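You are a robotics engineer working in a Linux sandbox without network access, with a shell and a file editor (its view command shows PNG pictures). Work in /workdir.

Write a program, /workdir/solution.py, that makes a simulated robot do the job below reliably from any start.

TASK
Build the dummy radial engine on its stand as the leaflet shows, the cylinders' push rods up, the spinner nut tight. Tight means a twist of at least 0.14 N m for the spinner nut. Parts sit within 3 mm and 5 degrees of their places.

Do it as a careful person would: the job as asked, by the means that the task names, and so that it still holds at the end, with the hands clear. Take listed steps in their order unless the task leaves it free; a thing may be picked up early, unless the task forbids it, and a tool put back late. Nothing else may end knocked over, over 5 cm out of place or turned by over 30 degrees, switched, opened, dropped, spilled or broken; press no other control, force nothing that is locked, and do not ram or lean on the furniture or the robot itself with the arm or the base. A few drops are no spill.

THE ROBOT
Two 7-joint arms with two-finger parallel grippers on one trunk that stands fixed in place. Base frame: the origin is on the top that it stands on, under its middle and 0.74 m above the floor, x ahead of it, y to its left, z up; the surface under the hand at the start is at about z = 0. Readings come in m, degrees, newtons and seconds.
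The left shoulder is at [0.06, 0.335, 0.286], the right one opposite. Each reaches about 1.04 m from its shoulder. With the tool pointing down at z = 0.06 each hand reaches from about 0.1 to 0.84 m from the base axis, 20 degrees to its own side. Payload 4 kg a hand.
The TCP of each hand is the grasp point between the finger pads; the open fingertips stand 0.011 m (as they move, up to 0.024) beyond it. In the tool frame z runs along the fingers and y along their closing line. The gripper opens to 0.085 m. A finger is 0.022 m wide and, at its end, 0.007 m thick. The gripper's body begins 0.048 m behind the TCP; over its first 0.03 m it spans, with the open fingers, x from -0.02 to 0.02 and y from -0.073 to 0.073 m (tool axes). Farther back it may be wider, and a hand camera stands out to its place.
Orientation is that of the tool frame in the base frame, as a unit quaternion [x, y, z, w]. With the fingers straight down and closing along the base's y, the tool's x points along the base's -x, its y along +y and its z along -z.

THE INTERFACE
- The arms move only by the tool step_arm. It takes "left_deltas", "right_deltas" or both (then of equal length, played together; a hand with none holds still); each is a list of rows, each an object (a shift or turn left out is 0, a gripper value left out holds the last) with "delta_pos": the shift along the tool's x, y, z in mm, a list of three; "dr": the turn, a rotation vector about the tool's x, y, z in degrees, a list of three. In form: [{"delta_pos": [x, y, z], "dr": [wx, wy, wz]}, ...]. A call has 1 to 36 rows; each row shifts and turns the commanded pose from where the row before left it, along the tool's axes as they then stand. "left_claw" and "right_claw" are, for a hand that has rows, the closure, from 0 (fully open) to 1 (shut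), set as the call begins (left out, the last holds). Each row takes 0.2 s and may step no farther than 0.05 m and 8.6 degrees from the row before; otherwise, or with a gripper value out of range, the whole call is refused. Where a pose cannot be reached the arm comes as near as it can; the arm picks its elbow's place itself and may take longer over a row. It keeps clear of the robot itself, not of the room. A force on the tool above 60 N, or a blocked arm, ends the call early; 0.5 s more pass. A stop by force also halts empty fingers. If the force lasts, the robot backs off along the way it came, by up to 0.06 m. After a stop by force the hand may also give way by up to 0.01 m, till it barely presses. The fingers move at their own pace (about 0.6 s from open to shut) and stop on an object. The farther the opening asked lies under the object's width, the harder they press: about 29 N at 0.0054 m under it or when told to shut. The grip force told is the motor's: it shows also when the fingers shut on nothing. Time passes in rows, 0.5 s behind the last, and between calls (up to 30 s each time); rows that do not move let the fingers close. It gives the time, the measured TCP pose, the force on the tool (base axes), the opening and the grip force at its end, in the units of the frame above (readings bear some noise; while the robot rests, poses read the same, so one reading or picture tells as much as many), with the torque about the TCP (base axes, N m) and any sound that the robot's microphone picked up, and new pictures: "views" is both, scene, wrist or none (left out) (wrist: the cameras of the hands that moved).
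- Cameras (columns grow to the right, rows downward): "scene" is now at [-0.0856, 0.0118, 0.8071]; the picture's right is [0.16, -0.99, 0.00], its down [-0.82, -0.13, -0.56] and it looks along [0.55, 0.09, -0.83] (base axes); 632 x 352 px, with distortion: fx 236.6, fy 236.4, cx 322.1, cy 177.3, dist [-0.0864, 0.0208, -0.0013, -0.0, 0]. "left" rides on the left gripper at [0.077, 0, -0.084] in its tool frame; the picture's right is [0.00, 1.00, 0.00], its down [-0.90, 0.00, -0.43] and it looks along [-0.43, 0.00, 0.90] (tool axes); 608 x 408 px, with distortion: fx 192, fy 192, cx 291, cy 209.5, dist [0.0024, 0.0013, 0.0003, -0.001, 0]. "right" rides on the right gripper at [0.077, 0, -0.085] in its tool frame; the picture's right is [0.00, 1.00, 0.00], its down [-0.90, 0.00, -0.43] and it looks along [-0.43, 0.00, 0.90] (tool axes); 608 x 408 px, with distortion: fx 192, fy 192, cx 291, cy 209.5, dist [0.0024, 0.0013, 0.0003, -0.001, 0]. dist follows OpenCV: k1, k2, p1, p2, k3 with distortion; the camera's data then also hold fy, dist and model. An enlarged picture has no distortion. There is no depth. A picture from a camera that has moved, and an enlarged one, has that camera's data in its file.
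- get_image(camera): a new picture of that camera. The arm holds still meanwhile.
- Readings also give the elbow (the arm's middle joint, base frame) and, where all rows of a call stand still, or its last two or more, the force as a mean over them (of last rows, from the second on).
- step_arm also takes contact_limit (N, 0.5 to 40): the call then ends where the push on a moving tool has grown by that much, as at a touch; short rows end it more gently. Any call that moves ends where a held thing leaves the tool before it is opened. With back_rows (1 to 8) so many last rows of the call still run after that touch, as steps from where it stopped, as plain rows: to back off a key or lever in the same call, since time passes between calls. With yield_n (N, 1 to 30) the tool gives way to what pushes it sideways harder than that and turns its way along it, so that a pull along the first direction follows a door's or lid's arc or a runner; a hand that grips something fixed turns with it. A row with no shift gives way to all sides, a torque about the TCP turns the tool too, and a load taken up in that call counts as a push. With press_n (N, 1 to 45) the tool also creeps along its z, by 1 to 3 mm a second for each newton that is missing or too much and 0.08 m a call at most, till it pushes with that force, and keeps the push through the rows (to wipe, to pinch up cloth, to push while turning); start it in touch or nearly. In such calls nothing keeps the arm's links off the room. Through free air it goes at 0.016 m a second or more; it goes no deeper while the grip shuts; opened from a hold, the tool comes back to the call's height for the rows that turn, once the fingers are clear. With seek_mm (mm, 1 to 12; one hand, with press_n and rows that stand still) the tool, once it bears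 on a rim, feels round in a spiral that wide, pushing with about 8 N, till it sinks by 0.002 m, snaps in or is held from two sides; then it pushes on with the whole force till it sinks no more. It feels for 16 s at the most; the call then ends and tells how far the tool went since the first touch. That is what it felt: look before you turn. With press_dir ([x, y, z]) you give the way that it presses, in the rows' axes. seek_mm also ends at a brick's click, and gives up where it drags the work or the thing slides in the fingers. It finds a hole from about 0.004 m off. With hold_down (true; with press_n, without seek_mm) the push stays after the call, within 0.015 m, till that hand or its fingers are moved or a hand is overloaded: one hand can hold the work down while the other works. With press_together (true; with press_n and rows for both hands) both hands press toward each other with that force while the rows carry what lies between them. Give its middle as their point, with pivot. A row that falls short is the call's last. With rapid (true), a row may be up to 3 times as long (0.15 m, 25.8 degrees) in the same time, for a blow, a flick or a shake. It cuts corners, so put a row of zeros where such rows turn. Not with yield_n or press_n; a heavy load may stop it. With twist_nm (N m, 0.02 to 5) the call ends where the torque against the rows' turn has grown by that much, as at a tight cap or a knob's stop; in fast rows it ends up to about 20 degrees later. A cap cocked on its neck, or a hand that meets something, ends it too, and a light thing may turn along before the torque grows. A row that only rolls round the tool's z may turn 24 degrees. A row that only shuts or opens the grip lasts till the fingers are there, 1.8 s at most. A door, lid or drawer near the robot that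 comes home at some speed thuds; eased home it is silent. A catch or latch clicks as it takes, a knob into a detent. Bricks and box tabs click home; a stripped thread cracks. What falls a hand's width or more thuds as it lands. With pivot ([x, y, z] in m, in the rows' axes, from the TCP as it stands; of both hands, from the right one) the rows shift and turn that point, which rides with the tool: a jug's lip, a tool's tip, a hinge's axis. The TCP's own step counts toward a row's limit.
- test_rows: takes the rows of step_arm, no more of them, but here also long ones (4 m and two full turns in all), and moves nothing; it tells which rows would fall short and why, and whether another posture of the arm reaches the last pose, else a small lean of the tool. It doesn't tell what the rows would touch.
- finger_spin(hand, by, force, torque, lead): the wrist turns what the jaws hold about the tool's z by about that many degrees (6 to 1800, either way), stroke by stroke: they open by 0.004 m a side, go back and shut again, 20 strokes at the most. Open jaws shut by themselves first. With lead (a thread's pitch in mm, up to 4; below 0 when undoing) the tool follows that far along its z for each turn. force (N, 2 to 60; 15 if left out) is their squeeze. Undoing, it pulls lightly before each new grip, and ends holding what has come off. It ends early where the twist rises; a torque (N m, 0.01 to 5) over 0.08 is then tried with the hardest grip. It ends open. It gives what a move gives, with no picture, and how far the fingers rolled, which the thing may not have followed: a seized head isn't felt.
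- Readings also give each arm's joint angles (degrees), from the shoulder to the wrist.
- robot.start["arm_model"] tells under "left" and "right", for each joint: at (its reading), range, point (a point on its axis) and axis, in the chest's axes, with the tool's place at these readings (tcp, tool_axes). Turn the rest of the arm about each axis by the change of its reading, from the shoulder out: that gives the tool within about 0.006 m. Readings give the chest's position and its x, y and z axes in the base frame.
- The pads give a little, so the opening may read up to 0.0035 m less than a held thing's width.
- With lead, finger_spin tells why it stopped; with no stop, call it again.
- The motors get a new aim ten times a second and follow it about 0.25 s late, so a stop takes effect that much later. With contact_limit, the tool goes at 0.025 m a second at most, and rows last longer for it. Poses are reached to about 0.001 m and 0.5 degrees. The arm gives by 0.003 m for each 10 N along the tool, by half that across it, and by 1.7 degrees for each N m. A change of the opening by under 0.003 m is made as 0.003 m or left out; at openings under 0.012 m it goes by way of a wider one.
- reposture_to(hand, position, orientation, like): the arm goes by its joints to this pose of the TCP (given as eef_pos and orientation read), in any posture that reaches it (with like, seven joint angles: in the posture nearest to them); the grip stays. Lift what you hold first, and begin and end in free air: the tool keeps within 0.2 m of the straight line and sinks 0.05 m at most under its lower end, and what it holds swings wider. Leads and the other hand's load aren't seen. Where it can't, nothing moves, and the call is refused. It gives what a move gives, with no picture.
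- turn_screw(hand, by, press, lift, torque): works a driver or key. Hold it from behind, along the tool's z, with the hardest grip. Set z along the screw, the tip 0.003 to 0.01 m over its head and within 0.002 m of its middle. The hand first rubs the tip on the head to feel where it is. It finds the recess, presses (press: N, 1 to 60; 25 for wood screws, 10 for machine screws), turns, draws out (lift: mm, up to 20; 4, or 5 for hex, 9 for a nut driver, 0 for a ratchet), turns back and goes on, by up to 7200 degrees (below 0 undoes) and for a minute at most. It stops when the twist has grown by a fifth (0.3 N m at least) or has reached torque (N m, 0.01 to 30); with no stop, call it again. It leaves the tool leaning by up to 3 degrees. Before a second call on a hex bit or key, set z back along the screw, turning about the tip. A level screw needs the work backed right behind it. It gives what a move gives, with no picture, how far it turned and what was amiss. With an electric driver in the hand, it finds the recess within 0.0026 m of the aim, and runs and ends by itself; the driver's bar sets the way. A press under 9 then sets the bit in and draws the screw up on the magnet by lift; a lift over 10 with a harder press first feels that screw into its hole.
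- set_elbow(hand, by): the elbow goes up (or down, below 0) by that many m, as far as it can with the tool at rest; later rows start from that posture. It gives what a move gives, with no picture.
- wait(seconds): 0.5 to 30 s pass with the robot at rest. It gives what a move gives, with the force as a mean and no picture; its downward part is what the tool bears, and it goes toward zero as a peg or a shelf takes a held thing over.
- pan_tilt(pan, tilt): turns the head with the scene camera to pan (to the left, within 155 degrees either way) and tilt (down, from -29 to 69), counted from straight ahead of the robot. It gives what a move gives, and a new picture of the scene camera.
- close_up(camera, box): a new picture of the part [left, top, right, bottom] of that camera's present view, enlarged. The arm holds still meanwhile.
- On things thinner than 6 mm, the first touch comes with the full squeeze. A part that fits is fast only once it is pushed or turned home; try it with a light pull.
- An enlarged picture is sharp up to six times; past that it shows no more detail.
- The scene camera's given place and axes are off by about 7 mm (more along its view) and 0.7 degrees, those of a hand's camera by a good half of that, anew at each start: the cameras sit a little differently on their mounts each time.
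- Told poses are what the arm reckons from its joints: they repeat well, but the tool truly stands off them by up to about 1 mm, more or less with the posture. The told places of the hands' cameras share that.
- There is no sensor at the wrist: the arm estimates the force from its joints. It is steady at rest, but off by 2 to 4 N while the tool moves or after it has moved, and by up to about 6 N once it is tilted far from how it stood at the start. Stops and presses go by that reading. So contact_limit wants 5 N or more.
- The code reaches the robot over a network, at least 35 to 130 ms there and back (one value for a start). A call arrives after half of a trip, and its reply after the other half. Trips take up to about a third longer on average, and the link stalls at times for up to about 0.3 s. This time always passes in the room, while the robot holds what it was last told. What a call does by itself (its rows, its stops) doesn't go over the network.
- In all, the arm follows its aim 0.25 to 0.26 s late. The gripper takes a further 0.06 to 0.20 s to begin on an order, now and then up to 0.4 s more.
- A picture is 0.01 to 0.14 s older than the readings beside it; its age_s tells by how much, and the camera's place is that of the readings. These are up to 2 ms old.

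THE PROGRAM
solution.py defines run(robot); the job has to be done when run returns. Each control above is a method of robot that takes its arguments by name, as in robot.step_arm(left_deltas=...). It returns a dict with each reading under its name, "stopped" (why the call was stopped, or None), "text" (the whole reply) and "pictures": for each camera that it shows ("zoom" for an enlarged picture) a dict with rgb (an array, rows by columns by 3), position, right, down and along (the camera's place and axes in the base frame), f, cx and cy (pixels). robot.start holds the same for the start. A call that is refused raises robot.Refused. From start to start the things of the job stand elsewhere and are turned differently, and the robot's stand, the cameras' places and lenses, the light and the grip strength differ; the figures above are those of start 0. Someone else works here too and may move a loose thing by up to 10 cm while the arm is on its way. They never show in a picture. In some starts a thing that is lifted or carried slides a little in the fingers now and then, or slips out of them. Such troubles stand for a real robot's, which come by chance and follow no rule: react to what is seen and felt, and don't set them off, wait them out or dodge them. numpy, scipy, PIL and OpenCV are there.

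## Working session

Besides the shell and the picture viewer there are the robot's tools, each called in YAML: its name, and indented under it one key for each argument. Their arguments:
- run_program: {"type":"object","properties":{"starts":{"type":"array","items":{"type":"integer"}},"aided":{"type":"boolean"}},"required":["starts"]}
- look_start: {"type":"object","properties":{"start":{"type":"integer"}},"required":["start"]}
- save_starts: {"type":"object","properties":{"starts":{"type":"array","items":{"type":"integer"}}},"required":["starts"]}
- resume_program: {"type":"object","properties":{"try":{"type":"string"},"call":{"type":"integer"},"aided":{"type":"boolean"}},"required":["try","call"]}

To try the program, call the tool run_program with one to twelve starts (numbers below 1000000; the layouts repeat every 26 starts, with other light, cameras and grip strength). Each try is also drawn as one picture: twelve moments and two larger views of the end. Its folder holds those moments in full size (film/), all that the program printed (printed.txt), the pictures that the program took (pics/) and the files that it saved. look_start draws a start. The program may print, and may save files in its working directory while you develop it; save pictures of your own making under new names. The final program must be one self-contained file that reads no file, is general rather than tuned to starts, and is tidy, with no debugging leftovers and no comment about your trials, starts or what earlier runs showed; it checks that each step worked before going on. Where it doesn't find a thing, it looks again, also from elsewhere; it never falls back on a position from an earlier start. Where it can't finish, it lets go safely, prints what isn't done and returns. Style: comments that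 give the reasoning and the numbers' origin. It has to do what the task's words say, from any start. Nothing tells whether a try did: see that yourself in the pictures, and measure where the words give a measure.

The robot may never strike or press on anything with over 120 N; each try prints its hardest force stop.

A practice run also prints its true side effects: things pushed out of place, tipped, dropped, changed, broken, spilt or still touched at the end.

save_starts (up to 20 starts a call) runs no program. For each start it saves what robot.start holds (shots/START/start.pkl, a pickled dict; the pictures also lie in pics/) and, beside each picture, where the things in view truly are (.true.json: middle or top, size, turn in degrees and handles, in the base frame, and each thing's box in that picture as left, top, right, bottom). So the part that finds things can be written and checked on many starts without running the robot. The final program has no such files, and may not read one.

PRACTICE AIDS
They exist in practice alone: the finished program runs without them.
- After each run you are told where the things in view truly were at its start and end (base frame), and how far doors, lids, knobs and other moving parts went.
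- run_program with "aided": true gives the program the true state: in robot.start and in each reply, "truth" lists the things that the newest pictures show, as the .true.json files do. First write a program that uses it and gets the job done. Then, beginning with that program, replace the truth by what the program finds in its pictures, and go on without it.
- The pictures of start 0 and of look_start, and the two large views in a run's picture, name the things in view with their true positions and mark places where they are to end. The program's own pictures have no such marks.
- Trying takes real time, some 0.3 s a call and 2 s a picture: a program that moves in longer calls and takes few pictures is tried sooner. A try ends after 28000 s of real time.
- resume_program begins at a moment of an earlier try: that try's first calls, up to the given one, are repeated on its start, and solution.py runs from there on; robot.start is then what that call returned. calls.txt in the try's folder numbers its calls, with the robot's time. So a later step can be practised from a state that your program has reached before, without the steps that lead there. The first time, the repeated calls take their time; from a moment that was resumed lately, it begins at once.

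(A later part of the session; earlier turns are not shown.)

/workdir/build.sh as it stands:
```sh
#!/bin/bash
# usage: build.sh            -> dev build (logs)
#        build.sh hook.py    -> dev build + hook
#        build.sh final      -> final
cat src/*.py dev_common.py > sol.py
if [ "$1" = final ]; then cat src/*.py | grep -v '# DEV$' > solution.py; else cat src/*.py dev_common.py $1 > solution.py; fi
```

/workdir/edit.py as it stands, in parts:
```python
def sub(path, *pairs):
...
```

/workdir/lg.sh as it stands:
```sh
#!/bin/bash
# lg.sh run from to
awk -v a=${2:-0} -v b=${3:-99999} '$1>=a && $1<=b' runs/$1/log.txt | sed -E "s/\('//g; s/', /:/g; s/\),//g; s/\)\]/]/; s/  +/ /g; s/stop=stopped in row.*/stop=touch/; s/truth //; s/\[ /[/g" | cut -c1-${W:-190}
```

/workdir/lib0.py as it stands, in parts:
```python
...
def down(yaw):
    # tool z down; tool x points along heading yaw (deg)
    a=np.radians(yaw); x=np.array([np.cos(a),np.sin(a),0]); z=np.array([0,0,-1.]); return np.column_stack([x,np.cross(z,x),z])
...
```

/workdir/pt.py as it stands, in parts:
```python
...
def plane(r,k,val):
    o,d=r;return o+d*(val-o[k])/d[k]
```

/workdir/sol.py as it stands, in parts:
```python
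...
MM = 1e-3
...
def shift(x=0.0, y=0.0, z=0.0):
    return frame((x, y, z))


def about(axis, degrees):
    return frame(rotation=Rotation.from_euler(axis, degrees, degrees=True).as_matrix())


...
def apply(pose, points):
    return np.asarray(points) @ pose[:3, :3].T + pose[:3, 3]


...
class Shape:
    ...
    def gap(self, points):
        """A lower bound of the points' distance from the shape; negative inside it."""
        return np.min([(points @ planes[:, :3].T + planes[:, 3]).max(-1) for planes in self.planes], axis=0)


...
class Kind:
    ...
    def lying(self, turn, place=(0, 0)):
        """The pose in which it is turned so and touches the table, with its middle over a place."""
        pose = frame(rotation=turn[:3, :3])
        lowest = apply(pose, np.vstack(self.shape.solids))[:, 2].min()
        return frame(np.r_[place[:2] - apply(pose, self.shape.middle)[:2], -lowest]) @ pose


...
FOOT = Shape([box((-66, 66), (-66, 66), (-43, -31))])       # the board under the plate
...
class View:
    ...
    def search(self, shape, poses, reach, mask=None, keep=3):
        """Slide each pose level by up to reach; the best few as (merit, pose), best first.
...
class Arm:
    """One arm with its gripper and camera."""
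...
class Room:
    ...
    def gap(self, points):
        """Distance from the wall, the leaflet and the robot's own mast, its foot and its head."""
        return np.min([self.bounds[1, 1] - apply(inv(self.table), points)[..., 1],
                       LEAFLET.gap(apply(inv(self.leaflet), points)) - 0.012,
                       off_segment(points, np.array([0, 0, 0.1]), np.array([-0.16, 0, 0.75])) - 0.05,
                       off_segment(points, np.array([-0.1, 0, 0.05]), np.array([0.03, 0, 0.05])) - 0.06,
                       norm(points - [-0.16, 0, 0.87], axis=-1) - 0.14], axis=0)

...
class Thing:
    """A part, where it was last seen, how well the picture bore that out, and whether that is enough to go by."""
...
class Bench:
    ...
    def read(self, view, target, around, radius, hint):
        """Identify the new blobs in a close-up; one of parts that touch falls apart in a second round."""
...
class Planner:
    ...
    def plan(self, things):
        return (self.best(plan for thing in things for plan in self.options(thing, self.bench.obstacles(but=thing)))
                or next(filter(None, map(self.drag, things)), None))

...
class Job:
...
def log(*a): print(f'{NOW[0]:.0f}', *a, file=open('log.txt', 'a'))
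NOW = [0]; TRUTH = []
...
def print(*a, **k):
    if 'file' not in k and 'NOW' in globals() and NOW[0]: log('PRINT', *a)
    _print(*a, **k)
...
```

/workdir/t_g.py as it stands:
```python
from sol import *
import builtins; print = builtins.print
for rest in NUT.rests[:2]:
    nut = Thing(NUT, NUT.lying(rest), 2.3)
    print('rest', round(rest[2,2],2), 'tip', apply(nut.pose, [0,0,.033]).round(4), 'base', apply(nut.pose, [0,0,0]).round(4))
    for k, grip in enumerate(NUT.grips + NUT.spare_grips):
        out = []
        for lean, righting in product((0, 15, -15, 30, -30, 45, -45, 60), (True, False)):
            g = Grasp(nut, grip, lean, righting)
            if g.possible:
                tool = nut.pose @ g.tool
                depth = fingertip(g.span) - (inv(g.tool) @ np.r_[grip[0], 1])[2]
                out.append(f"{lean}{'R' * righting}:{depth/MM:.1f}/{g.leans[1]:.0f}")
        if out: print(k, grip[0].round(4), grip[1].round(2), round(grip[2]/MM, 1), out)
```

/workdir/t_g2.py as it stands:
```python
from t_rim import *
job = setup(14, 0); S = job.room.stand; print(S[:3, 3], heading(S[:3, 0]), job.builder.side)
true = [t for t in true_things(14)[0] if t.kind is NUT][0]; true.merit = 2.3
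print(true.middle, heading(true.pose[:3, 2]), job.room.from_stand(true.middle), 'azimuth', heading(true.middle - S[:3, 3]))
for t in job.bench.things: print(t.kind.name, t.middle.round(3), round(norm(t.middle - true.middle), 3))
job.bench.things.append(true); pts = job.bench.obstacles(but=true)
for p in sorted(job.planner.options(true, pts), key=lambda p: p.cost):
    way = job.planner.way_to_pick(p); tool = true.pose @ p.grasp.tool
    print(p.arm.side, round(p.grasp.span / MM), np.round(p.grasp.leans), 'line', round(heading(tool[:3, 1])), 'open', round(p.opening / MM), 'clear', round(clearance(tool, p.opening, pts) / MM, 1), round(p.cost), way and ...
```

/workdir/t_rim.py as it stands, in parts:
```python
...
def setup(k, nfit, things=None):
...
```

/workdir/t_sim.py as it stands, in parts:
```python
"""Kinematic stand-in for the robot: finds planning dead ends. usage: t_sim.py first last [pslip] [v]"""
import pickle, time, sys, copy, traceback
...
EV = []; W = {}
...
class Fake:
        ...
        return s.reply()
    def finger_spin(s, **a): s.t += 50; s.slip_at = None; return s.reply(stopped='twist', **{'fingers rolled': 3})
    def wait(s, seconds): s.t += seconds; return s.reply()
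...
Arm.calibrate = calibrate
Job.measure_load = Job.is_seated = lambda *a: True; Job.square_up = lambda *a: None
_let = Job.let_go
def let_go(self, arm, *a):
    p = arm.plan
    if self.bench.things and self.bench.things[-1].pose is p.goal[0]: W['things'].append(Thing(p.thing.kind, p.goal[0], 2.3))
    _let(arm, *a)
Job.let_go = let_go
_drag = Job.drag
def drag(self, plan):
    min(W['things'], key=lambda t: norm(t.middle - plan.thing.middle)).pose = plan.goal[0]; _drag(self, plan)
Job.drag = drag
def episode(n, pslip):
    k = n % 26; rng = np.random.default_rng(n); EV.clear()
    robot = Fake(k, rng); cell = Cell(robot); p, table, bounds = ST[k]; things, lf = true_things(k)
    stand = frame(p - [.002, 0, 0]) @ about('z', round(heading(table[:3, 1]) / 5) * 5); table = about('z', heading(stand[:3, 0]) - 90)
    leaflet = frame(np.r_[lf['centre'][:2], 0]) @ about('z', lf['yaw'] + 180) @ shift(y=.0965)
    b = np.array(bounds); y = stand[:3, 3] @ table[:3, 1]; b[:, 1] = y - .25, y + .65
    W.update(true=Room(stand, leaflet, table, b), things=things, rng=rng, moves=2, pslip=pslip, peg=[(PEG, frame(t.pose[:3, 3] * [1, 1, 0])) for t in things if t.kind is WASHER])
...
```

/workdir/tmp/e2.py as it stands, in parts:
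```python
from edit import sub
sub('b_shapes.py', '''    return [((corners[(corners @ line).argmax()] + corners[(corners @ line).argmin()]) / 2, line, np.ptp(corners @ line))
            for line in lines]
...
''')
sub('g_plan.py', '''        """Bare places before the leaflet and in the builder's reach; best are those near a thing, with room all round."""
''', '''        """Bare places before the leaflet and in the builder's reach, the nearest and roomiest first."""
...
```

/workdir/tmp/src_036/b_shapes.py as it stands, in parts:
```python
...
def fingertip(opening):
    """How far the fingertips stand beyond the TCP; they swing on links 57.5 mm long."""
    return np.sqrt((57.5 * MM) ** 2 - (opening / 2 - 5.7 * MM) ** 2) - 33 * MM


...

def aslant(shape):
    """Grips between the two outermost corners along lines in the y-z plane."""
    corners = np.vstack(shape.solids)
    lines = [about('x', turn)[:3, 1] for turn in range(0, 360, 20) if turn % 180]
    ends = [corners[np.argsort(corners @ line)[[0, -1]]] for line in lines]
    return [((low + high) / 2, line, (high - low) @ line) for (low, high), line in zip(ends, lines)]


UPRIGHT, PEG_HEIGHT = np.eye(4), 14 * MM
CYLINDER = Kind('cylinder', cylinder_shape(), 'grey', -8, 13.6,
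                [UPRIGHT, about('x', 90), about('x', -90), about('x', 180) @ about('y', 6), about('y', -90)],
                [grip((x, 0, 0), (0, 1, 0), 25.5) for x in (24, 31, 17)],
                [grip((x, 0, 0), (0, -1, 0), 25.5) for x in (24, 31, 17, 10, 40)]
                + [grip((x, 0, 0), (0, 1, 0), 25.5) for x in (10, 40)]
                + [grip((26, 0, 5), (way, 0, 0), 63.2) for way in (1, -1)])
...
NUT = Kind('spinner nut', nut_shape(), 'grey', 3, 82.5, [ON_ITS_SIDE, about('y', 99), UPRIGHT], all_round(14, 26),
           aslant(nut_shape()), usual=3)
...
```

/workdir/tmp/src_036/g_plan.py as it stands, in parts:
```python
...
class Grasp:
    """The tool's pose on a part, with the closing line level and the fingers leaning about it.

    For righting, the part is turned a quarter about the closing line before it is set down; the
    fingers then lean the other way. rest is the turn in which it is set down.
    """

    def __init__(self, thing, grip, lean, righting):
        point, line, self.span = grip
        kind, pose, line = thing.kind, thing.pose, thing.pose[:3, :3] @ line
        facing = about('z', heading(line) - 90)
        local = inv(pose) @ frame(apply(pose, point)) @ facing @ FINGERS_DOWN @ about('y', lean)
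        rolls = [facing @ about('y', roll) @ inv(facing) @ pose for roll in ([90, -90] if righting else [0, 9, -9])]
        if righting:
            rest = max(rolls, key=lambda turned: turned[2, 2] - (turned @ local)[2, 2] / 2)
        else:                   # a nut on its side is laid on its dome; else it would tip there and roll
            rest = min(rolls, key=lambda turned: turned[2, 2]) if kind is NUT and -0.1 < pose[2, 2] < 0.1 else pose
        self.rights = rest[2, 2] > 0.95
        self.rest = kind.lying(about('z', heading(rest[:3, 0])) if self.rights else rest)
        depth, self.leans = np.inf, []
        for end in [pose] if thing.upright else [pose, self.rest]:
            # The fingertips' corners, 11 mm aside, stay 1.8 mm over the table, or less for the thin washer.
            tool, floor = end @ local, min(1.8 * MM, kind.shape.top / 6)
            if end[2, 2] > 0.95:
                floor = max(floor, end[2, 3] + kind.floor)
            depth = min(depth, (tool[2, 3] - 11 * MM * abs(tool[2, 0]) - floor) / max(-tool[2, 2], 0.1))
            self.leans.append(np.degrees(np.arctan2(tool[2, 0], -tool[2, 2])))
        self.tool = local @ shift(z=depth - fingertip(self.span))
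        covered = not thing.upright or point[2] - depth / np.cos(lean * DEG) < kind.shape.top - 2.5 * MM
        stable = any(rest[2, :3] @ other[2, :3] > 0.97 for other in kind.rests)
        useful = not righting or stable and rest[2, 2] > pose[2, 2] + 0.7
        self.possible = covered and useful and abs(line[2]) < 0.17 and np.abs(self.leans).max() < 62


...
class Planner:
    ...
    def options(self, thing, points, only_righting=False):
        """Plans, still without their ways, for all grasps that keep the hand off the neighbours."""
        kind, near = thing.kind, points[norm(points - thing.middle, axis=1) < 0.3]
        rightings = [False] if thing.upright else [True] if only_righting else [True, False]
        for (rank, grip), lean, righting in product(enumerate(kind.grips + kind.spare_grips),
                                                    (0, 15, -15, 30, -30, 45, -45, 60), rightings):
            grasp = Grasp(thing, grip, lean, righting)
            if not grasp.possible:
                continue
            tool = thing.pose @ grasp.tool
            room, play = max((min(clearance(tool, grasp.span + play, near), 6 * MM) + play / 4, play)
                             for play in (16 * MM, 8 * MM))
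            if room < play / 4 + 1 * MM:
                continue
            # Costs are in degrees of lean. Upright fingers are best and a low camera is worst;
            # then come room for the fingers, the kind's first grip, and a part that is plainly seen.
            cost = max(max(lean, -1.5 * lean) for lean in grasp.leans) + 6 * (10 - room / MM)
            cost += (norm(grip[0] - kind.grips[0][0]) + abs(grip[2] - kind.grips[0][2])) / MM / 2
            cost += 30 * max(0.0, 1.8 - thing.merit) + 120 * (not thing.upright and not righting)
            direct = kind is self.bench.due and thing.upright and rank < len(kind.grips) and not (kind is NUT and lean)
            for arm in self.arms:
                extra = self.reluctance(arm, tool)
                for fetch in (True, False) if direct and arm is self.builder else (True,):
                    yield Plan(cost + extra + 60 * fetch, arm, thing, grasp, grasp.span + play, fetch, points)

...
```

```bash
cd /workdir; W=170 ./lg.sh 041_start235 884 1040
```

```text
884 survey 64 1
884 found 65 spinner nut yaw -98 up -0.16 m 1.67 [0.63 0.266 0.013] [spi:2.57 spi:2.56 spi:2.56] spinner d=[0.5 -1.6 -0.3] yaw -6.0 tilt 90
884 PLAN spinner nut left [0.63 0.266 0.013] span 34 leans [15. 15.] open 50 cost 217 fetch 
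888 survey 66 1
888 found 67 spinner nut yaw -99 up -0.16 m 1.96 [0.63 0.266 0.013] [spi:3.01 spi:2.85 spi:2.75] spinner d=[0.4 -1.6 -0.3] yaw -6.0 tilt 90
888 glide margin [0.055]
894 shut z=27.7 off=[[0.38 0.17 -0.47] [-0.02 -0.17 0.02]] F=[0.1 1.1 -0.7] w=25.2 stop=None
898 held 68 spinner nut 0.73 [[-0.17 -0.05 -0.05] [0. -0. 0.]] w=25.2 spinner d=[0. 6. 1.2] yaw 26.0 tilt 90
902 set down z=27.8 off=[[0. -0. 0.] [0. -0. -0.]] F=[0.8 1.5 -1. ] w=25.2 stop=touch
906 TRIAL alpha 50 lean 15 line [0. 0.77 -0.64] up -0.16 span 34 held 25.2
907 survey 69 1
907 found 70 spinner nut yaw -57 up -0.00 m 1.83 [0.629 0.263 0.013] [spi:2.73 spi:2.61 spi:2.61] spinner d=[-1.3 -0.1 -0. ] yaw 27.0 tilt 90
911 survey 71 0
918 head 0.54 [-7.3 -6.2 0. ]
918 survey 72 1
918 found 73 None [0.366 0.195 0.012] [spi:1.66 spi:1.66 spi:1.53] finned c d=[-27. -25.4 -47. ] yaw 167.0 tilt 0
925 survey 74 0
932 survey 75 5
932 found 76 None [1.021 0.021 0.012] [] spinner d=[390.6 -241.8 -1. ] yaw 27.0 tilt 90
932 found 77 None [1.118 -0.079 0.012] [] spinner d=[487.8 -341.9 -1. ] yaw 27.0 tilt 90
932 found 78 None [1.126 0.091 0.012] [] spinner d=[496.3 -171.7 -1. ] yaw 27.0 tilt 90
932 found 79 None [1.21 0.138 0.012] [spi:2.27 spi:2.14 spi:2.11] spinner d=[580.4 -125.2 -1. ] yaw 27.0 tilt 90
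932 found 80 None [1.279 0.134 0.012] [] spinner d=[649.2 -129.3 -1. ] yaw 27.0 tilt 90
932 found 81 None [1.21 0.138 0.012] [spi:2.35 spi:2.17 spi:2.08] spinner d=[580.4 -125.2 -1. ] yaw 27.0 tilt 90
938 survey 82 0
945 survey 83 1
945 found 84 None [0.366 0.19 0.012] [spi:1.79 spi:1.73 spi:1.54] finned c d=[-27.3 -30.4 -47. ] yaw 167.0 tilt 0
945 found 85 None [0.423 0.127 0.012] [spi:2.13 spi:2.1 spi:1.84] finned c d=[-26.6 -22.3 -47. ] yaw -90.0 tilt 0
955 survey 86 6
955 found 87 None [1.116 -0.078 0.012] [] spinner d=[486.2 -341. -1. ] yaw 27.0 tilt 90
955 found 88 None [1.125 0.101 0.012] [] spinner d=[495.4 -161.6 -1. ] yaw 27.0 tilt 90
955 found 89 None [1.253 -0.062 0.012] [spi:1.62 spi:1.41 spi:1.15] spinner d=[623.1 -325.2 -1. ] yaw 27.0 tilt 90
955 found 90 None [1.203 -0.315 0.012] [] leaflet d=[728.6 -242.6 -121. ] yaw -173.0 tilt 0
955 found 91 None [1.276 0.132 0.012] [] spinner d=[646. -131. -1.] yaw 27.0 tilt 90
955 no plan [0, 30] no spinner nut can be found and reached
961 survey 92 0
966 head 0.55 [-7.3 -6.2 0. ]
966 survey 93 1
966 found 94 None [0.366 0.196 0.012] [spi:1.79 spi:1.74 spi:1.54] finned c d=[-27.2 -24.1 -47. ] yaw 167.0 tilt 0
975 survey 95 0
981 survey 96 5
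981 found 97 None [1.021 0.02 0.012] [] spinner d=[390.7 -242.9 -1. ] yaw 27.0 tilt 90
981 found 98 None [1.118 -0.08 0.012] [] spinner d=[488.1 -342.5 -1. ] yaw 27.0 tilt 90
981 found 99 None [1.127 0.091 0.012] [] spinner d=[496.7 -172.2 -1. ] yaw 27.0 tilt 90
981 found 100 None [1.211 0.137 0.012] [spi:2.26 spi:2.23 spi:2.18] spinner d=[580.9 -125.7 -1. ] yaw 27.0 tilt 90
981 found 101 None [1.279 0.133 0.012] [] spinner d=[649.3 -129.9 -1. ] yaw 27.0 tilt 90
981 found 102 None [1.211 0.137 0.012] [spi:2.3 spi:2.19 spi:2.14] spinner d=[580.8 -125.7 -1. ] yaw 27.0 tilt 90
987 survey 103 0
994 survey 104 1
994 found 105 None [0.366 0.19 0.012] [spi:1.88 spi:1.77 spi:1.35] finned c d=[-27.4 -29.7 -47. ] yaw 167.0 tilt 0
994 found 106 None [0.424 0.126 0.012] [spi:2.25 spi:2.06 spi:1.73] finned c d=[-25.9 -22.5 -47. ] yaw -90.0 tilt 0
1007 survey 107 6
1007 found 108 None [1.116 -0.078 0.012] [] spinner d=[485.7 -341.1 -1. ] yaw 27.0 tilt 90
1007 found 109 None [1.125 0.101 0.012] [] spinner d=[494.9 -161.7 -1. ] yaw 27.0 tilt 90
1007 found 110 None [1.252 -0.062 0.012] [spi:1.69 spi:1.6 spi:1.14] spinner d=[622.5 -325.1 -1. ] yaw 27.0 tilt 90
1007 found 111 None [1.202 -0.313 0.012] [] leaflet d=[728. -240.5 -121. ] yaw -173.0 tilt 0
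1007 found 112 None [1.276 0.132 0.012] [] spinner d=[645.7 -131. -1. ] yaw 27.0 tilt 90
1007 no plan [10, 30] no spinner nut can be found and reached
1007 PLAN spinner nut left [0.629 0.263 0.013] span 36 leans [30. 39.] open 52 cost 243 fetch 
1021 survey 113 1
1021 found 114 spinner nut yaw 121 up 0.00 m 2.36 [0.63 0.264 0.013] [spi:3.41 spi:3.05 spi:2.79] spinner d=[0.1 1. -0. ] yaw 27.0 tilt 90
1021 glide margin [0.049]
1027 shut z=29.2 off=[[-0.18 -0.01 -0.24] [0.04 -0.13 -0.21]] F=[-0.6 2.7 1. ] w=35.5 stop=None
1032 held 115 spinner nut 1.23 [[0.82 -0.14 0.76] [-0.01 -0.02 -0.01]] w=35.5 spinner d=[-0.1 0.8 -0.4] yaw 39.0 tilt 95
1035 set down z=26.7 off=[[0. 0. 0.] [0. 0. 0.]] F=[0.5 2.6 0.7] w=35.5 stop=touch
1038 TRIAL alpha 30 lean 30 line [0. -0.5 -0.87] up 0.00 span 36 held 35.5
1040 survey 116 1
1040 found 117 spinner nut yaw -63 up -0.16 m 2.10 [0.628 0.27 0.013] [spi:3.0 spi:2.81 spi:2.65] spinner d=[0.2 0.3 0.7] yaw 57.0 tilt 99
1040 PLAN spinner nut left [0.628 0.27 0.013] span 34 leans [30. 30.] open 50 cost 228 fetch 
```

```bash
cd /workdir; for d in runs/0{28,33,34,35,36,37}_*; do echo "$(basename $d) L$(( ${d##*start} % 26 )): $(grep -h Setback $d/printed.txt | sed 's/Setback: the //' | tr '\n' ' ' | cut -c1-200)"; done | grep -v ': $'; ls -d runs/0{28,33,34,35,36,37}_* | wc -l; grep -h "left the tool" runs/03[345]*/log.txt | cut -c1-260
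```

```text
028_start3 L3: fingers missed the cylinder. 
028_start4 L4: fingers missed the cover. cover slipped out. 
028_start45 L19: cylinder slipped out. fingers missed the ignition ring. 
028_start5 L5: drive hub slipped out. 
028_start54 L2: fingers missed the cylinder. spinner nut slipped out. spinner nut slipped out. spinner nut cannot be made out from close by. spinner nut cannot be made out from close by. spinner nut cannot be made ou
028_start7 L7: propeller cannot be made out from close by. 
028_start8 L8: fingers missed the cylinder. spinner nut slipped out. 
033_start10 L10: fingers missed the cylinder. 
033_start11 L11: fingers missed the cylinder. spinner nut slipped out. 
033_start14 L14: fingers missed the spinner nut. 
033_start21 L21: fingers missed the cover. cover slipped out. cover slipped out. 
033_start22 L22: fingers missed the cylinder. 
033_start24 L24: fingers missed the cylinder. 
033_start25 L25: propeller sits askew in the fingers. propeller slipped out. spinner nut slipped out. 
034_start208 L0: drive hub slipped out. 
034_start212 L4: fingers missed the cylinder. left arm finds no free way. left arm finds no free way. left arm finds no free way. 
034_start227 L19: right arm finds no free way. right arm finds no free way. right arm finds no free way. right arm finds no free way. right arm finds no free way. right arm finds no free way. 
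034_start231 L23: left arm finds no free way. left arm finds no free way. left arm finds no free way. left arm finds no free way. left arm finds no free way. left arm finds no free way. right arm was stopped: stopped i
035_start235 L1: fingers missed the cylinder. 
035_start238 L4: cylinder slipped out. 
035_start247 L13: fingers missed the ignition ring. ignition ring slipped out. 
035_start248 L14: fingers missed the spinner nut. fingers missed the spinner nut. 
035_start253 L19: spinner nut slipped out. 
035_start259 L25: fingers missed the drive hub. spinner nut slipped out. 
036_start313 L1: fingers missed the cylinder. 
036_start314 L2: fingers missed the cylinder. cover slipped out. 
036_start321 L9: fingers missed the cylinder. 
037_start324 L12: fingers missed the cylinder. spinner nut slipped out. 
037_start326 L14: fingers missed the spinner nut. fingers missed the cylinder. 
037_start328 L16: spinner nut slipped out. spinner nut slipped out. 
037_start331 L19: fingers missed the cylinder. 
037_start332 L20: fingers missed the cylinder. 
037_start333 L21: cylinder does not go on. 
037_start335 L23: fingers missed the drive hub. spinner nut slipped out. 
72
654 ! reposture_to stopped (right hand): the held thing left the tool; the commanded pose is now the measured one None [(array([0.267, 0.148, 0.159]), array([ 0.16 , -0.092,  0.211]), 0.0, 'spinner nut')]
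516 ! step_arm stopped in row 4 (left hand): the held thing left the tool; the commanded pose is now the measured one None [(array([0.132, 0.168, 0.043]), array([0.131, 0.168, 0.123]), 0.0, 'cover')]
540 ! reposture_to stopped (left hand): the held thing left the tool; the commanded pose is now the measured one None [(array([0.125, 0.168, 0.123]), array([0.211, 0.13 , 0.149]), 0.0, 'cover')]
469 ! reposture_to stopped (left hand): the held thing left the tool; the commanded pose is now the measured one None [(array([0.449, 0.206, 0.266]), array([0.625, 0.266, 0.132]), 0.0, 'propeller')]
589 ! reposture_to stopped (left hand): the held thing left the tool; the commanded pose is now the measured one None [(array([0.63 , 0.224, 0.168]), array([0.64 , 0.211, 0.288]), 0.0, 'spinner nut')]
378 ! reposture_to stopped (left hand): the held thing left the tool; the commanded pose is now the measured one None [(array([0.805, 0.253, 0.108]), array([0.545, 0.17 , 0.213]), 0.0, 'drive hub')]
812 ! reposture_to stopped (right hand): the held thing left the tool; the commanded pose is now the measured one None [(array([ 0.019, -0.19 ,  0.103]), array([ 0.021, -0.184,  0.105]), 0.0, 'spinner nut')]
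214 ! step_arm stopped in row 5 (left hand): the held thing left the tool; the commanded pose is now the measured one None [(array([0.533, 0.279, 0.029]), array([0.532, 0.279, 0.108]), 0.0, 'cylinder')]
508 ! step_arm stopped in row 2 (right hand): the held thing left the tool; the commanded pose is now the measured one None [(array([ 0.886, -0.36 ,  0.026]), array([ 0.885, -0.36 ,  0.053]), 0.0, 'ignition ring')]
678 ! step_arm stopped in row 4 (right hand): the held thing left the tool; the commanded pose is now the measured one None [(array([ 0.654, -0.197,  0.123]), array([ 0.654, -0.198,  0.059]), 0.0, 'spinner nut')]
644 ! step_arm stopped in row 4 (left hand): the held thing left the tool; the commanded pose is now the measured one None [(array([0.22 , 0.374, 0.028]), array([0.22 , 0.374, 0.108]), 0.0, 'spinner nut')]
```

```bash
cd /workdir; cat > t_l.py <<'EOF'
import glob, re, collections, numpy as np
S = collections.defaultdict(list)
for f in sorted(glob.glob('runs/0[23]*/log.txt')):
    if int(f[5:8]) < 28: continue
    cur = None
    for l in open(f):
        if ' PLAN ' in l:
            m = re.search(r'PLAN (.*?) (left|right) .* leans \[\s*(-?\d+)\.\]', l)
            cur = (m[1], int(m[3])) if m and 'fetch' not in l else None; first = True
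        elif ' held ' in l and cur and first:
            m = re.search(r'(\d\.\d+) \[\[(.*?)\]', l); held = float(m[1]), [float(x) for x in m[2].split()]
        elif ' depth ' in l and cur and first:
            v = [float(x) for x in re.search(r'\[\[(.*?)\]', l)[1].split()]
            S[cur].append(('True' in l, held[0], v[0], held[1][0])); first = False
for k in sorted(S):
    a = np.array(S[k], float); print(k, len(a), 'failed', int((a[:, 0] == 0).sum()), 'merit min', a[:, 1].min(), 'x at seat', np.percentile(a[:, 2], [0, 50, 100]).round(1))
EOF
python t_l.py
```

```text
Traceback (most recent call last):
  File "/workdir/t_l.py", line 11, in <module>
    m = re.search(r'(\d\.\d+) \[\[(.*?)\]', l); held = float(m[1]), [float(x) for x in m[2].split()]
                                                             ~^^^
TypeError: 'NoneType' object is not subscriptable
```

```bash
cd /workdir; sed -i "s/elif ' held ' in l and cur and first:/elif l.split()[1] == 'held' and cur and first and '[[' in l:/" t_l.py; python t_l.py
```

```text
('cover', 0) 17 failed 0 merit min 1.27 x at seat [-0.6  0.2  1. ]
('cover', 15) 27 failed 0 merit min 1.06 x at seat [-1.   0.   0.8]
('cover', 30) 2 failed 0 merit min 1.4 x at seat [0.5 0.9 1.4]
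('cylinder', -45) 4 failed 0 merit min 1.03 x at seat [-2.2  0.6  2.6]
('cylinder', -30) 8 failed 0 merit min 1.17 x at seat [-0.9 -0.   2.8]
('cylinder', -15) 22 failed 2 merit min 1.12 x at seat [-1.6 -0.2  0.9]
('cylinder', 0) 273 failed 1 merit min 1.2 x at seat [-1.5 -0.2  1.7]
('cylinder', 15) 26 failed 0 merit min 1.2 x at seat [-0.7 -0.3  0.5]
('drive hub', 0) 29 failed 0 merit min 1.25 x at seat [-1.   0.   0.4]
('drive hub', 15) 10 failed 0 merit min 1.26 x at seat [-1.5 -0.2  1.3]
('drive hub', 30) 4 failed 0 merit min 1.45 x at seat [-0.7  0.1  0.4]
('drive hub', 45) 2 failed 0 merit min 1.54 x at seat [-0.1 -0.   0. ]
('ignition ring', -30) 1 failed 0 merit min 1.57 x at seat [0.1 0.1 0.1]
('ignition ring', 0) 13 failed 0 merit min 1.46 x at seat [-0.4  0.2  0.8]
('ignition ring', 15) 11 failed 0 merit min 1.34 x at seat [-0.6  0.1  0.9]
('ignition ring', 30) 19 failed 0 merit min 1.35 x at seat [-1.8 -0.1  0.7]
('ignition ring', 45) 2 failed 0 merit min 1.47 x at seat [-0.1  0.1  0.3]
('propeller', 0) 40 failed 0 merit min 1.18 x at seat [-1.6 -0.   1. ]
('propeller', 15) 6 failed 0 merit min 1.28 x at seat [-1.  -0.2  0.4]
('propeller', 30) 1 failed 0 merit min 1.44 x at seat [-0.4 -0.4 -0.4]
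('spinner nut', 0) 42 failed 0 merit min 1.17 x at seat [-1.2  0.   1.1]
('washer', 0) 15 failed 0 merit min 1.46 x at seat [-1.1 -0.1  0.5]
('washer', 15) 10 failed 0 merit min 1.46 x at seat [-0.5 -0.3  0.1]
('washer', 30) 15 failed 0 merit min 1.37 x at seat [-0.6 -0.2  0.2]
('washer', 45) 5 failed 0 merit min 1.46 x at seat [-0.9 -0.2  0. ]
```

```bash
cd /workdir; cat > e1.py <<'EOF'
from edit import sub
sub('b_shapes.py',
('def aslant(shape):', 'UPRIGHT, PEG_HEIGHT'),
'''def aslant(shape):
    """Grips between the outermost places along lines in the y-z plane."""
    corners, grips = np.vstack(shape.solids), []
    for line in [about('x', 22.5 * k)[:3, 1] for k in range(16) if k % 8]:
        along = corners @ line
        low, high = (corners[np.abs(along - end) < 0.01 * MM].mean(0) for end in (along.min(), along.max()))
        grips.append(((low + high) / 2, line, np.ptp(along)))
    return grips


''')
sub('g_plan.py',
'''        self.tool = local @ shift(z=depth - fingertip(self.span))
''',
'''        self.depth, self.tool = depth, local @ shift(z=depth - fingertip(self.span))
''',
'''    fingers then lean the other way. rest is the turn in which it is set down.
''',
'''    fingers then lean the other way. rest is the turn in which it is set down; depth is how far
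    the fingertips reach past the grip's point.
''',
'''            direct = kind is self.bench.due and thing.upright and rank < len(kind.grips) and not (kind is NUT and lean)
''',
'''            if kind is NUT and rank >= len(kind.grips):     # its dome squirts out of a shallow grip
                cost += 40 * max(0.0, 8 - grasp.depth / MM)
            # The nut is turned about the tool's axis; a low camera sees a cylinder end on and misjudges it.
            suits = {NUT: lean == 0, CYLINDER: abs(lean) <= 30}.get(kind, True)
            direct = kind is self.bench.due and thing.upright and rank < len(kind.grips) and suits
''')
EOF
python e1.py; ./build.sh; python t_g.py | grep -v "^[0-9]* \[0. *0. *0.014" | cut -c1-200 | head -16; python t_g2.py | grep -v None
```

```text
rest 0.0 tip [0.0165 0.     0.013 ] base [-0.0165  0.      0.013 ]
24 [-0.     -0.0013  0.0125] [0.   0.92 0.38] 31.2 ['0:9.8/-9', '15:8.6/6', '-15:7.6/-24', '30:6.6/21', '-30:5.7/-39', '45:4.8/36', '-45:4.2/-54', '60:3.3/51']
25 [-0.     -0.0027  0.0145] [0.   0.71 0.71] 35.1 ['0:9.2/-9', '15:8.6/6', '-15:7.0/-24', '30:6.6/21', '-30:5.0/-39', '45:4.8/36', '-45:3.3/-54', '60:3.3/51']
26 [-0.     -0.0045  0.0159] [0.   0.38 0.92] 35.9 ['0:8.8/-9', '15:8.6/6', '-15:6.5/-24', '30:6.6/21', '-30:4.5/-39', '45:4.8/36', '-45:2.6/-54', '60:3.0/51']
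27 [-0.     -0.      0.0165] [0. 0. 1.] 33.0 ['0:9.6/-9', '15:8.6/6', '-15:7.4/-24', '30:6.6/21', '-30:5.5/-39', '45:4.8/36', '-45:3.9/-54', '60:3.3/51']
28 [0.     0.0045 0.0159] [ 0.   -0.38  0.92] 35.9 ['0:8.8/9', '15:6.5/24', '-15:8.6/-6', '30:4.5/39', '-30:6.6/-21', '45:2.6/54', '-45:4.8/-36']
29 [-0.      0.0027  0.0145] [ 0.   -0.71  0.71] 35.1 ['0:9.2/9', '15:7.0/24', '-15:8.6/-6', '30:5.0/39', '-30:6.6/-21', '45:3.3/54', '-45:4.8/-36']
30 [-0.      0.0013  0.0125] [ 0.   -0.92  0.38] 31.2 ['0:9.8/9', '15:7.6/24', '-15:8.6/-6', '30:5.7/39', '-30:6.6/-21', '45:4.2/54', '-45:4.8/-36']
31 [-0.     -0.0013  0.0125] [ 0.   -0.92 -0.38] 31.2 ['0:9.8/9', '15:7.6/24', '-15:8.6/-6', '30:5.7/39', '-30:6.6/-21', '45:4.2/54', '-45:4.8/-36']
32 [-0.     -0.0027  0.0145] [ 0.   -0.71 -0.71] 35.1 ['0:9.2/9', '15:7.0/24', '-15:8.6/-6', '30:5.0/39', '-30:6.6/-21', '45:3.3/54', '-45:4.8/-36']
33 [-0.     -0.0045  0.0159] [ 0.   -0.38 -0.92] 35.9 ['0:8.8/9', '15:6.5/24', '-15:8.6/-6', '30:4.5/39', '-30:6.6/-21', '45:2.6/54', '-45:4.8/-36']
34 [-0.     -0.      0.0165] [ 0. -0. -1.] 33.0 ['0:9.6/9', '15:7.4/24', '-15:8.6/-6', '30:5.5/39', '-30:6.6/-21', '45:3.9/54', '-45:4.8/-36']
35 [0.     0.0045 0.0159] [ 0.    0.38 -0.92] 35.9 ['0:8.8/-9', '15:8.6/6', '-15:6.5/-24', '30:6.6/21', '-30:4.5/-39', '45:4.8/36', '-45:2.6/-54', '60:3.0/51']
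36 [-0.      0.0027  0.0145] [ 0.    0.71 -0.71] 35.1 ['0:9.2/-9', '15:8.6/6', '-15:7.0/-24', '30:6.6/21', '-30:5.0/-39', '45:4.8/36', '-45:3.3/-54', '60:3.3/51']
37 [-0.      0.0013  0.0125] [ 0.    0.92 -0.38] 31.2 ['0:9.8/-9', '15:8.6/6', '-15:7.6/-24', '30:6.6/21', '-30:5.7/-39', '45:4.8/36', '-45:4.2/-54', '60:3.3/51']
rest -0.16 tip [0.0163 0.     0.0101] base [-0.0163  0.      0.0153]
[0.40059988 0.15889829 0.043     ] -89.99999999999999 left
[0.289 0.156 0.013] -66.0 0.11163750819469907 azimuth -178.5123434368067
cylinder [0.665 0.181 0.015] 0.377
cylinder [0.681 0.358 0.015] 0.441
cylinder [0.548 0.221 0.015] 0.267
cylinder [0.48  0.306 0.015] 0.243
cylinder [0.573 0.115 0.015] 0.287
cylinder [ 0.716 -0.078  0.015] 0.487
cylinder [0.793 0.287 0.015] 0.521
cover [0.043 0.179 0.015] 0.247
ignition ring [0.19  0.216 0.005] 0.116
drive hub [0.547 0.32  0.006] 0.306
propeller [0.332 0.333 0.006] 0.182
washer [0.151 0.138 0.016] 0.139
left 33 [15. 24.] line -66 open 49 clear 1.0 282 5
left 33 [-15. -24.] line 114 open 49 clear 1.0 290 5
right 36 [15.  6.] line -88 open 52 clear 7.0 290 5
right 36 [-15.  -6.] line 92 open 52 clear 7.0 292 5
right 33 [15. 24.] line -66 open 49 clear 1.0 352 5
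right 33 [-15. -24.] line 114 open 49 clear 1.0 360 5
right 36 [30. 21.] line -88 open 52 clear 12.7 362 5
right 36 [-30. -21.] line 92 open 52 clear 12.7 372 5
right 33 [30. 39.] line -66 open 49 clear 7.5 411 5
right 33 [-30. -39.] line 114 open 49 clear 7.5 427 5
right 36 [45. 36.] line -88 open 52 clear 16.6 447 5
left 36 [45. 54.] line -44 open 52 clear 1.9 497 5
left 36 [-45. -54.] line 136 open 52 clear 1.9 521 5
right 36 [45. 54.] line -44 open 52 clear 1.9 567 5
right 36 [-45. -54.] line 136 open 52 clear 1.9 591 5
```

```bash
cd /workdir; cat > t_g3.py <<'EOF'
import os; os.environ['OMP_NUM_THREADS']='1'
from t_rim import *
from multiprocessing import Pool
def one(a):
    k, nfit, r, n = a
    job = setup(k, nfit); S = job.room.stand; rng = np.random.default_rng(k * 1000 + r + n); out = []
    while len(out) < 6:
        place = (S @ about('z', rng.uniform(0, 360)) @ shift(r * MM))[:2, 3]
        pose = NUT.lying(about('z', rng.uniform(0, 360)) @ NUT.rests[1], place)
        if FOOT.gap(apply(inv(S) @ pose, NUT.shape.cloud)).min() < .001: continue
        nut = Thing(NUT, pose, 2.3); job.bench.things.append(nut)
        p = job.planner.plan([nut]); job.bench.things.remove(nut)
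        out.append('-' if p is None else 'g' if p.grasp.span < .027 or p.grasp.depth > .006 else 's')
    return r, out
if __name__ == '__main__':
    nfit = int(sys.argv[1]); R = Pool(2).map(one, [(k, nfit, r, 0) for r in (85, 95, 105, 115, 125, 135) for k in (1, 14, 6, 20)], 1)
    for r in (85, 95, 105, 115, 125, 135): print(r, ' '.join(''.join(o) for rr, o in R if rr == r))
EOF
time python t_g3.py 12; time python t_g3.py 0
```

```text
85 ------ -s---- s--s-- ------
95 s-s-gs -g--s- s-gg-- -sss--
105 gsg-gg gsgg-g ggg-sg gggggs
115 gg-ggg gggggg g-gggg g-gggg
125 gggggg gggggg gggggg gggggg
135 gggggg gggggg gggggg gggggg
85 ------ ------ ------ ------
95 s-s-gs -g--sg ------ -s----
105 gsg-gg gsgggg ----s- gg-gg-
115 --gggg gggggg g-gggg gggggg
125 gggggg gg-ggg gggggg g-gggg
135 gggg-g g-gggg gg-ggg gggg--
real	1m11.254s
user	2m10.666s
sys	0m1.655s

real	1m18.015s
user	2m24.296s
sys	0m1.874s
```

```bash
cd /workdir; python - <<'EOF'
s = open('t_sim.py').read()
s = s.replace("Job.measure_load = Job.is_seated = lambda *a: True; Job.square_up = lambda *a: None", """Job.measure_load = Job.is_seated = lambda *a: True
def propeller_turn(self, arm):
    turn, W['turn'] = W.get('turn', 0), 0
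    return turn
Job.propeller_turn = propeller_turn
_square = Job.square_up
def square_up(self, arm):
    W['turn'] = W['rng'].uniform(-90, 90); t = self.cell.robot.t
    try: _square(self, arm); EV.append(f'sq{self.cell.robot.t - t:.0f}s')
    except Setback as e: EV.append(f'<SQUARE {e}>'); raise
Job.square_up = square_up
_route = Arm.route
def route(self, *a, **k):
    t0 = time.process_time(); path = _route(self, *a, **k); dt = time.process_time() - t0
    if dt > 3: EV.append(f'(route {dt:.0f}s)')
    return path
Arm.route = route""")
s = s.replace("def finger_spin(s, **a): s.t += 50; s.slip_at = None; return", "def finger_spin(s, **a): s.t += 50; s.slip_at = None; return")
open('t_sim.py', 'w').write(s)
EOF
export OMP_NUM_THREADS=1; (python t_sim.py 0 13 0.05 > tmp/s1.txt &  python t_sim.py 13 26 0.05 > tmp/s2.txt; wait); cut -d'|' -f1 tmp/s1.txt tmp/s2.txt; grep -oE "<[^>]*>|\(route[^)]*\)|sq[0-9]+s" tmp/s1.txt tmp/s2.txt | cut -d: -f2 | sort | uniq -c
```

```text
0 L0 ok odd=0 n=23 t=711 cpu=39 
1 L1 ok odd=0 n=24 t=743 cpu=14 
2 L2 ok odd=0 n=24 t=693 cpu=11 
3 L3 ok odd=0 n=27 t=794 cpu=17 
4 L4 ok odd=0 n=19 t=796 cpu=24 
5 L5 ok odd=0 n=21 t=735 cpu=15 
6 L6 ok odd=0 n=26 t=791 cpu=22 
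7 L7 ok odd=0 n=25 t=824 cpu=28 
8 L8 ok odd=0 n=22 t=735 cpu=16 
9 L9 ok odd=0 n=25 t=786 cpu=27 
10 L10 ok odd=0 n=23 t=744 cpu=18 
11 L11 ok odd=0 n=21 t=753 cpu=17 
12 L12 ok odd=0 n=30 t=874 cpu=21 
13 L13 ok odd=0 n=26 t=835 cpu=21 
14 L14 ok odd=0 n=23 t=771 cpu=14 
15 L15 ok odd=0 n=20 t=679 cpu=13 
16 L16 ok odd=0 n=24 t=750 cpu=16 
17 L17 ok odd=0 n=23 t=728 cpu=13 
18 L18 ok odd=0 n=27 t=814 cpu=14 
19 L19 ok odd=0 n=30 t=860 cpu=23 
20 L20 ok odd=0 n=29 t=833 cpu=26 
21 L21 ok odd=0 n=20 t=670 cpu=15 
22 L22 ok odd=0 n=29 t=834 cpu=20 
23 L23 ok odd=0 n=22 t=758 cpu=22 
24 L24 ok odd=0 n=24 t=801 cpu=17 
25 L25 ok odd=0 n=24 t=707 cpu=15 
      1 (route 4s)
      1 (route 7s)
      7 <cylinder slipped out.>
      2 <drive hub slipped out.>
      1 <ignition ring slipped out.>
      2 <propeller slipped out.>
      6 <spinner nut slipped out.>
      1 <washer slipped out.>
      1 sq10s
      2 sq11s
      6 sq12s
      4 sq13s
      8 sq14s
      7 sq15s
      5 sq16s
      1 sq17s
      6 sq18s
      2 sq19s
      4 sq20s
      2 sq21s
      1 sq22s
      1 sq29s
      1 sq31s
      1 sq32s
```

```bash
cd /workdir; cat > tmp/turn2.py <<'EOF'

_advance = Job.advance
def advance(self):
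    if self.bench.due is NUT:
        arm, true_seats = self.builder, self.planner.seats
        off = [-70, -35, -12, 6, 20, 55, 88][int(NOW[0]) % 7]
        log('TEST turn to', off)
        self.planner.seats = lambda kind: [s @ about('z', off) for s in true_seats(kind)]
        self.square_up(arm)
        del self.planner.seats
    _advance(self)
Job.advance = advance
EOF
./build.sh tmp/turn2.py
```

```text
(no output)
```

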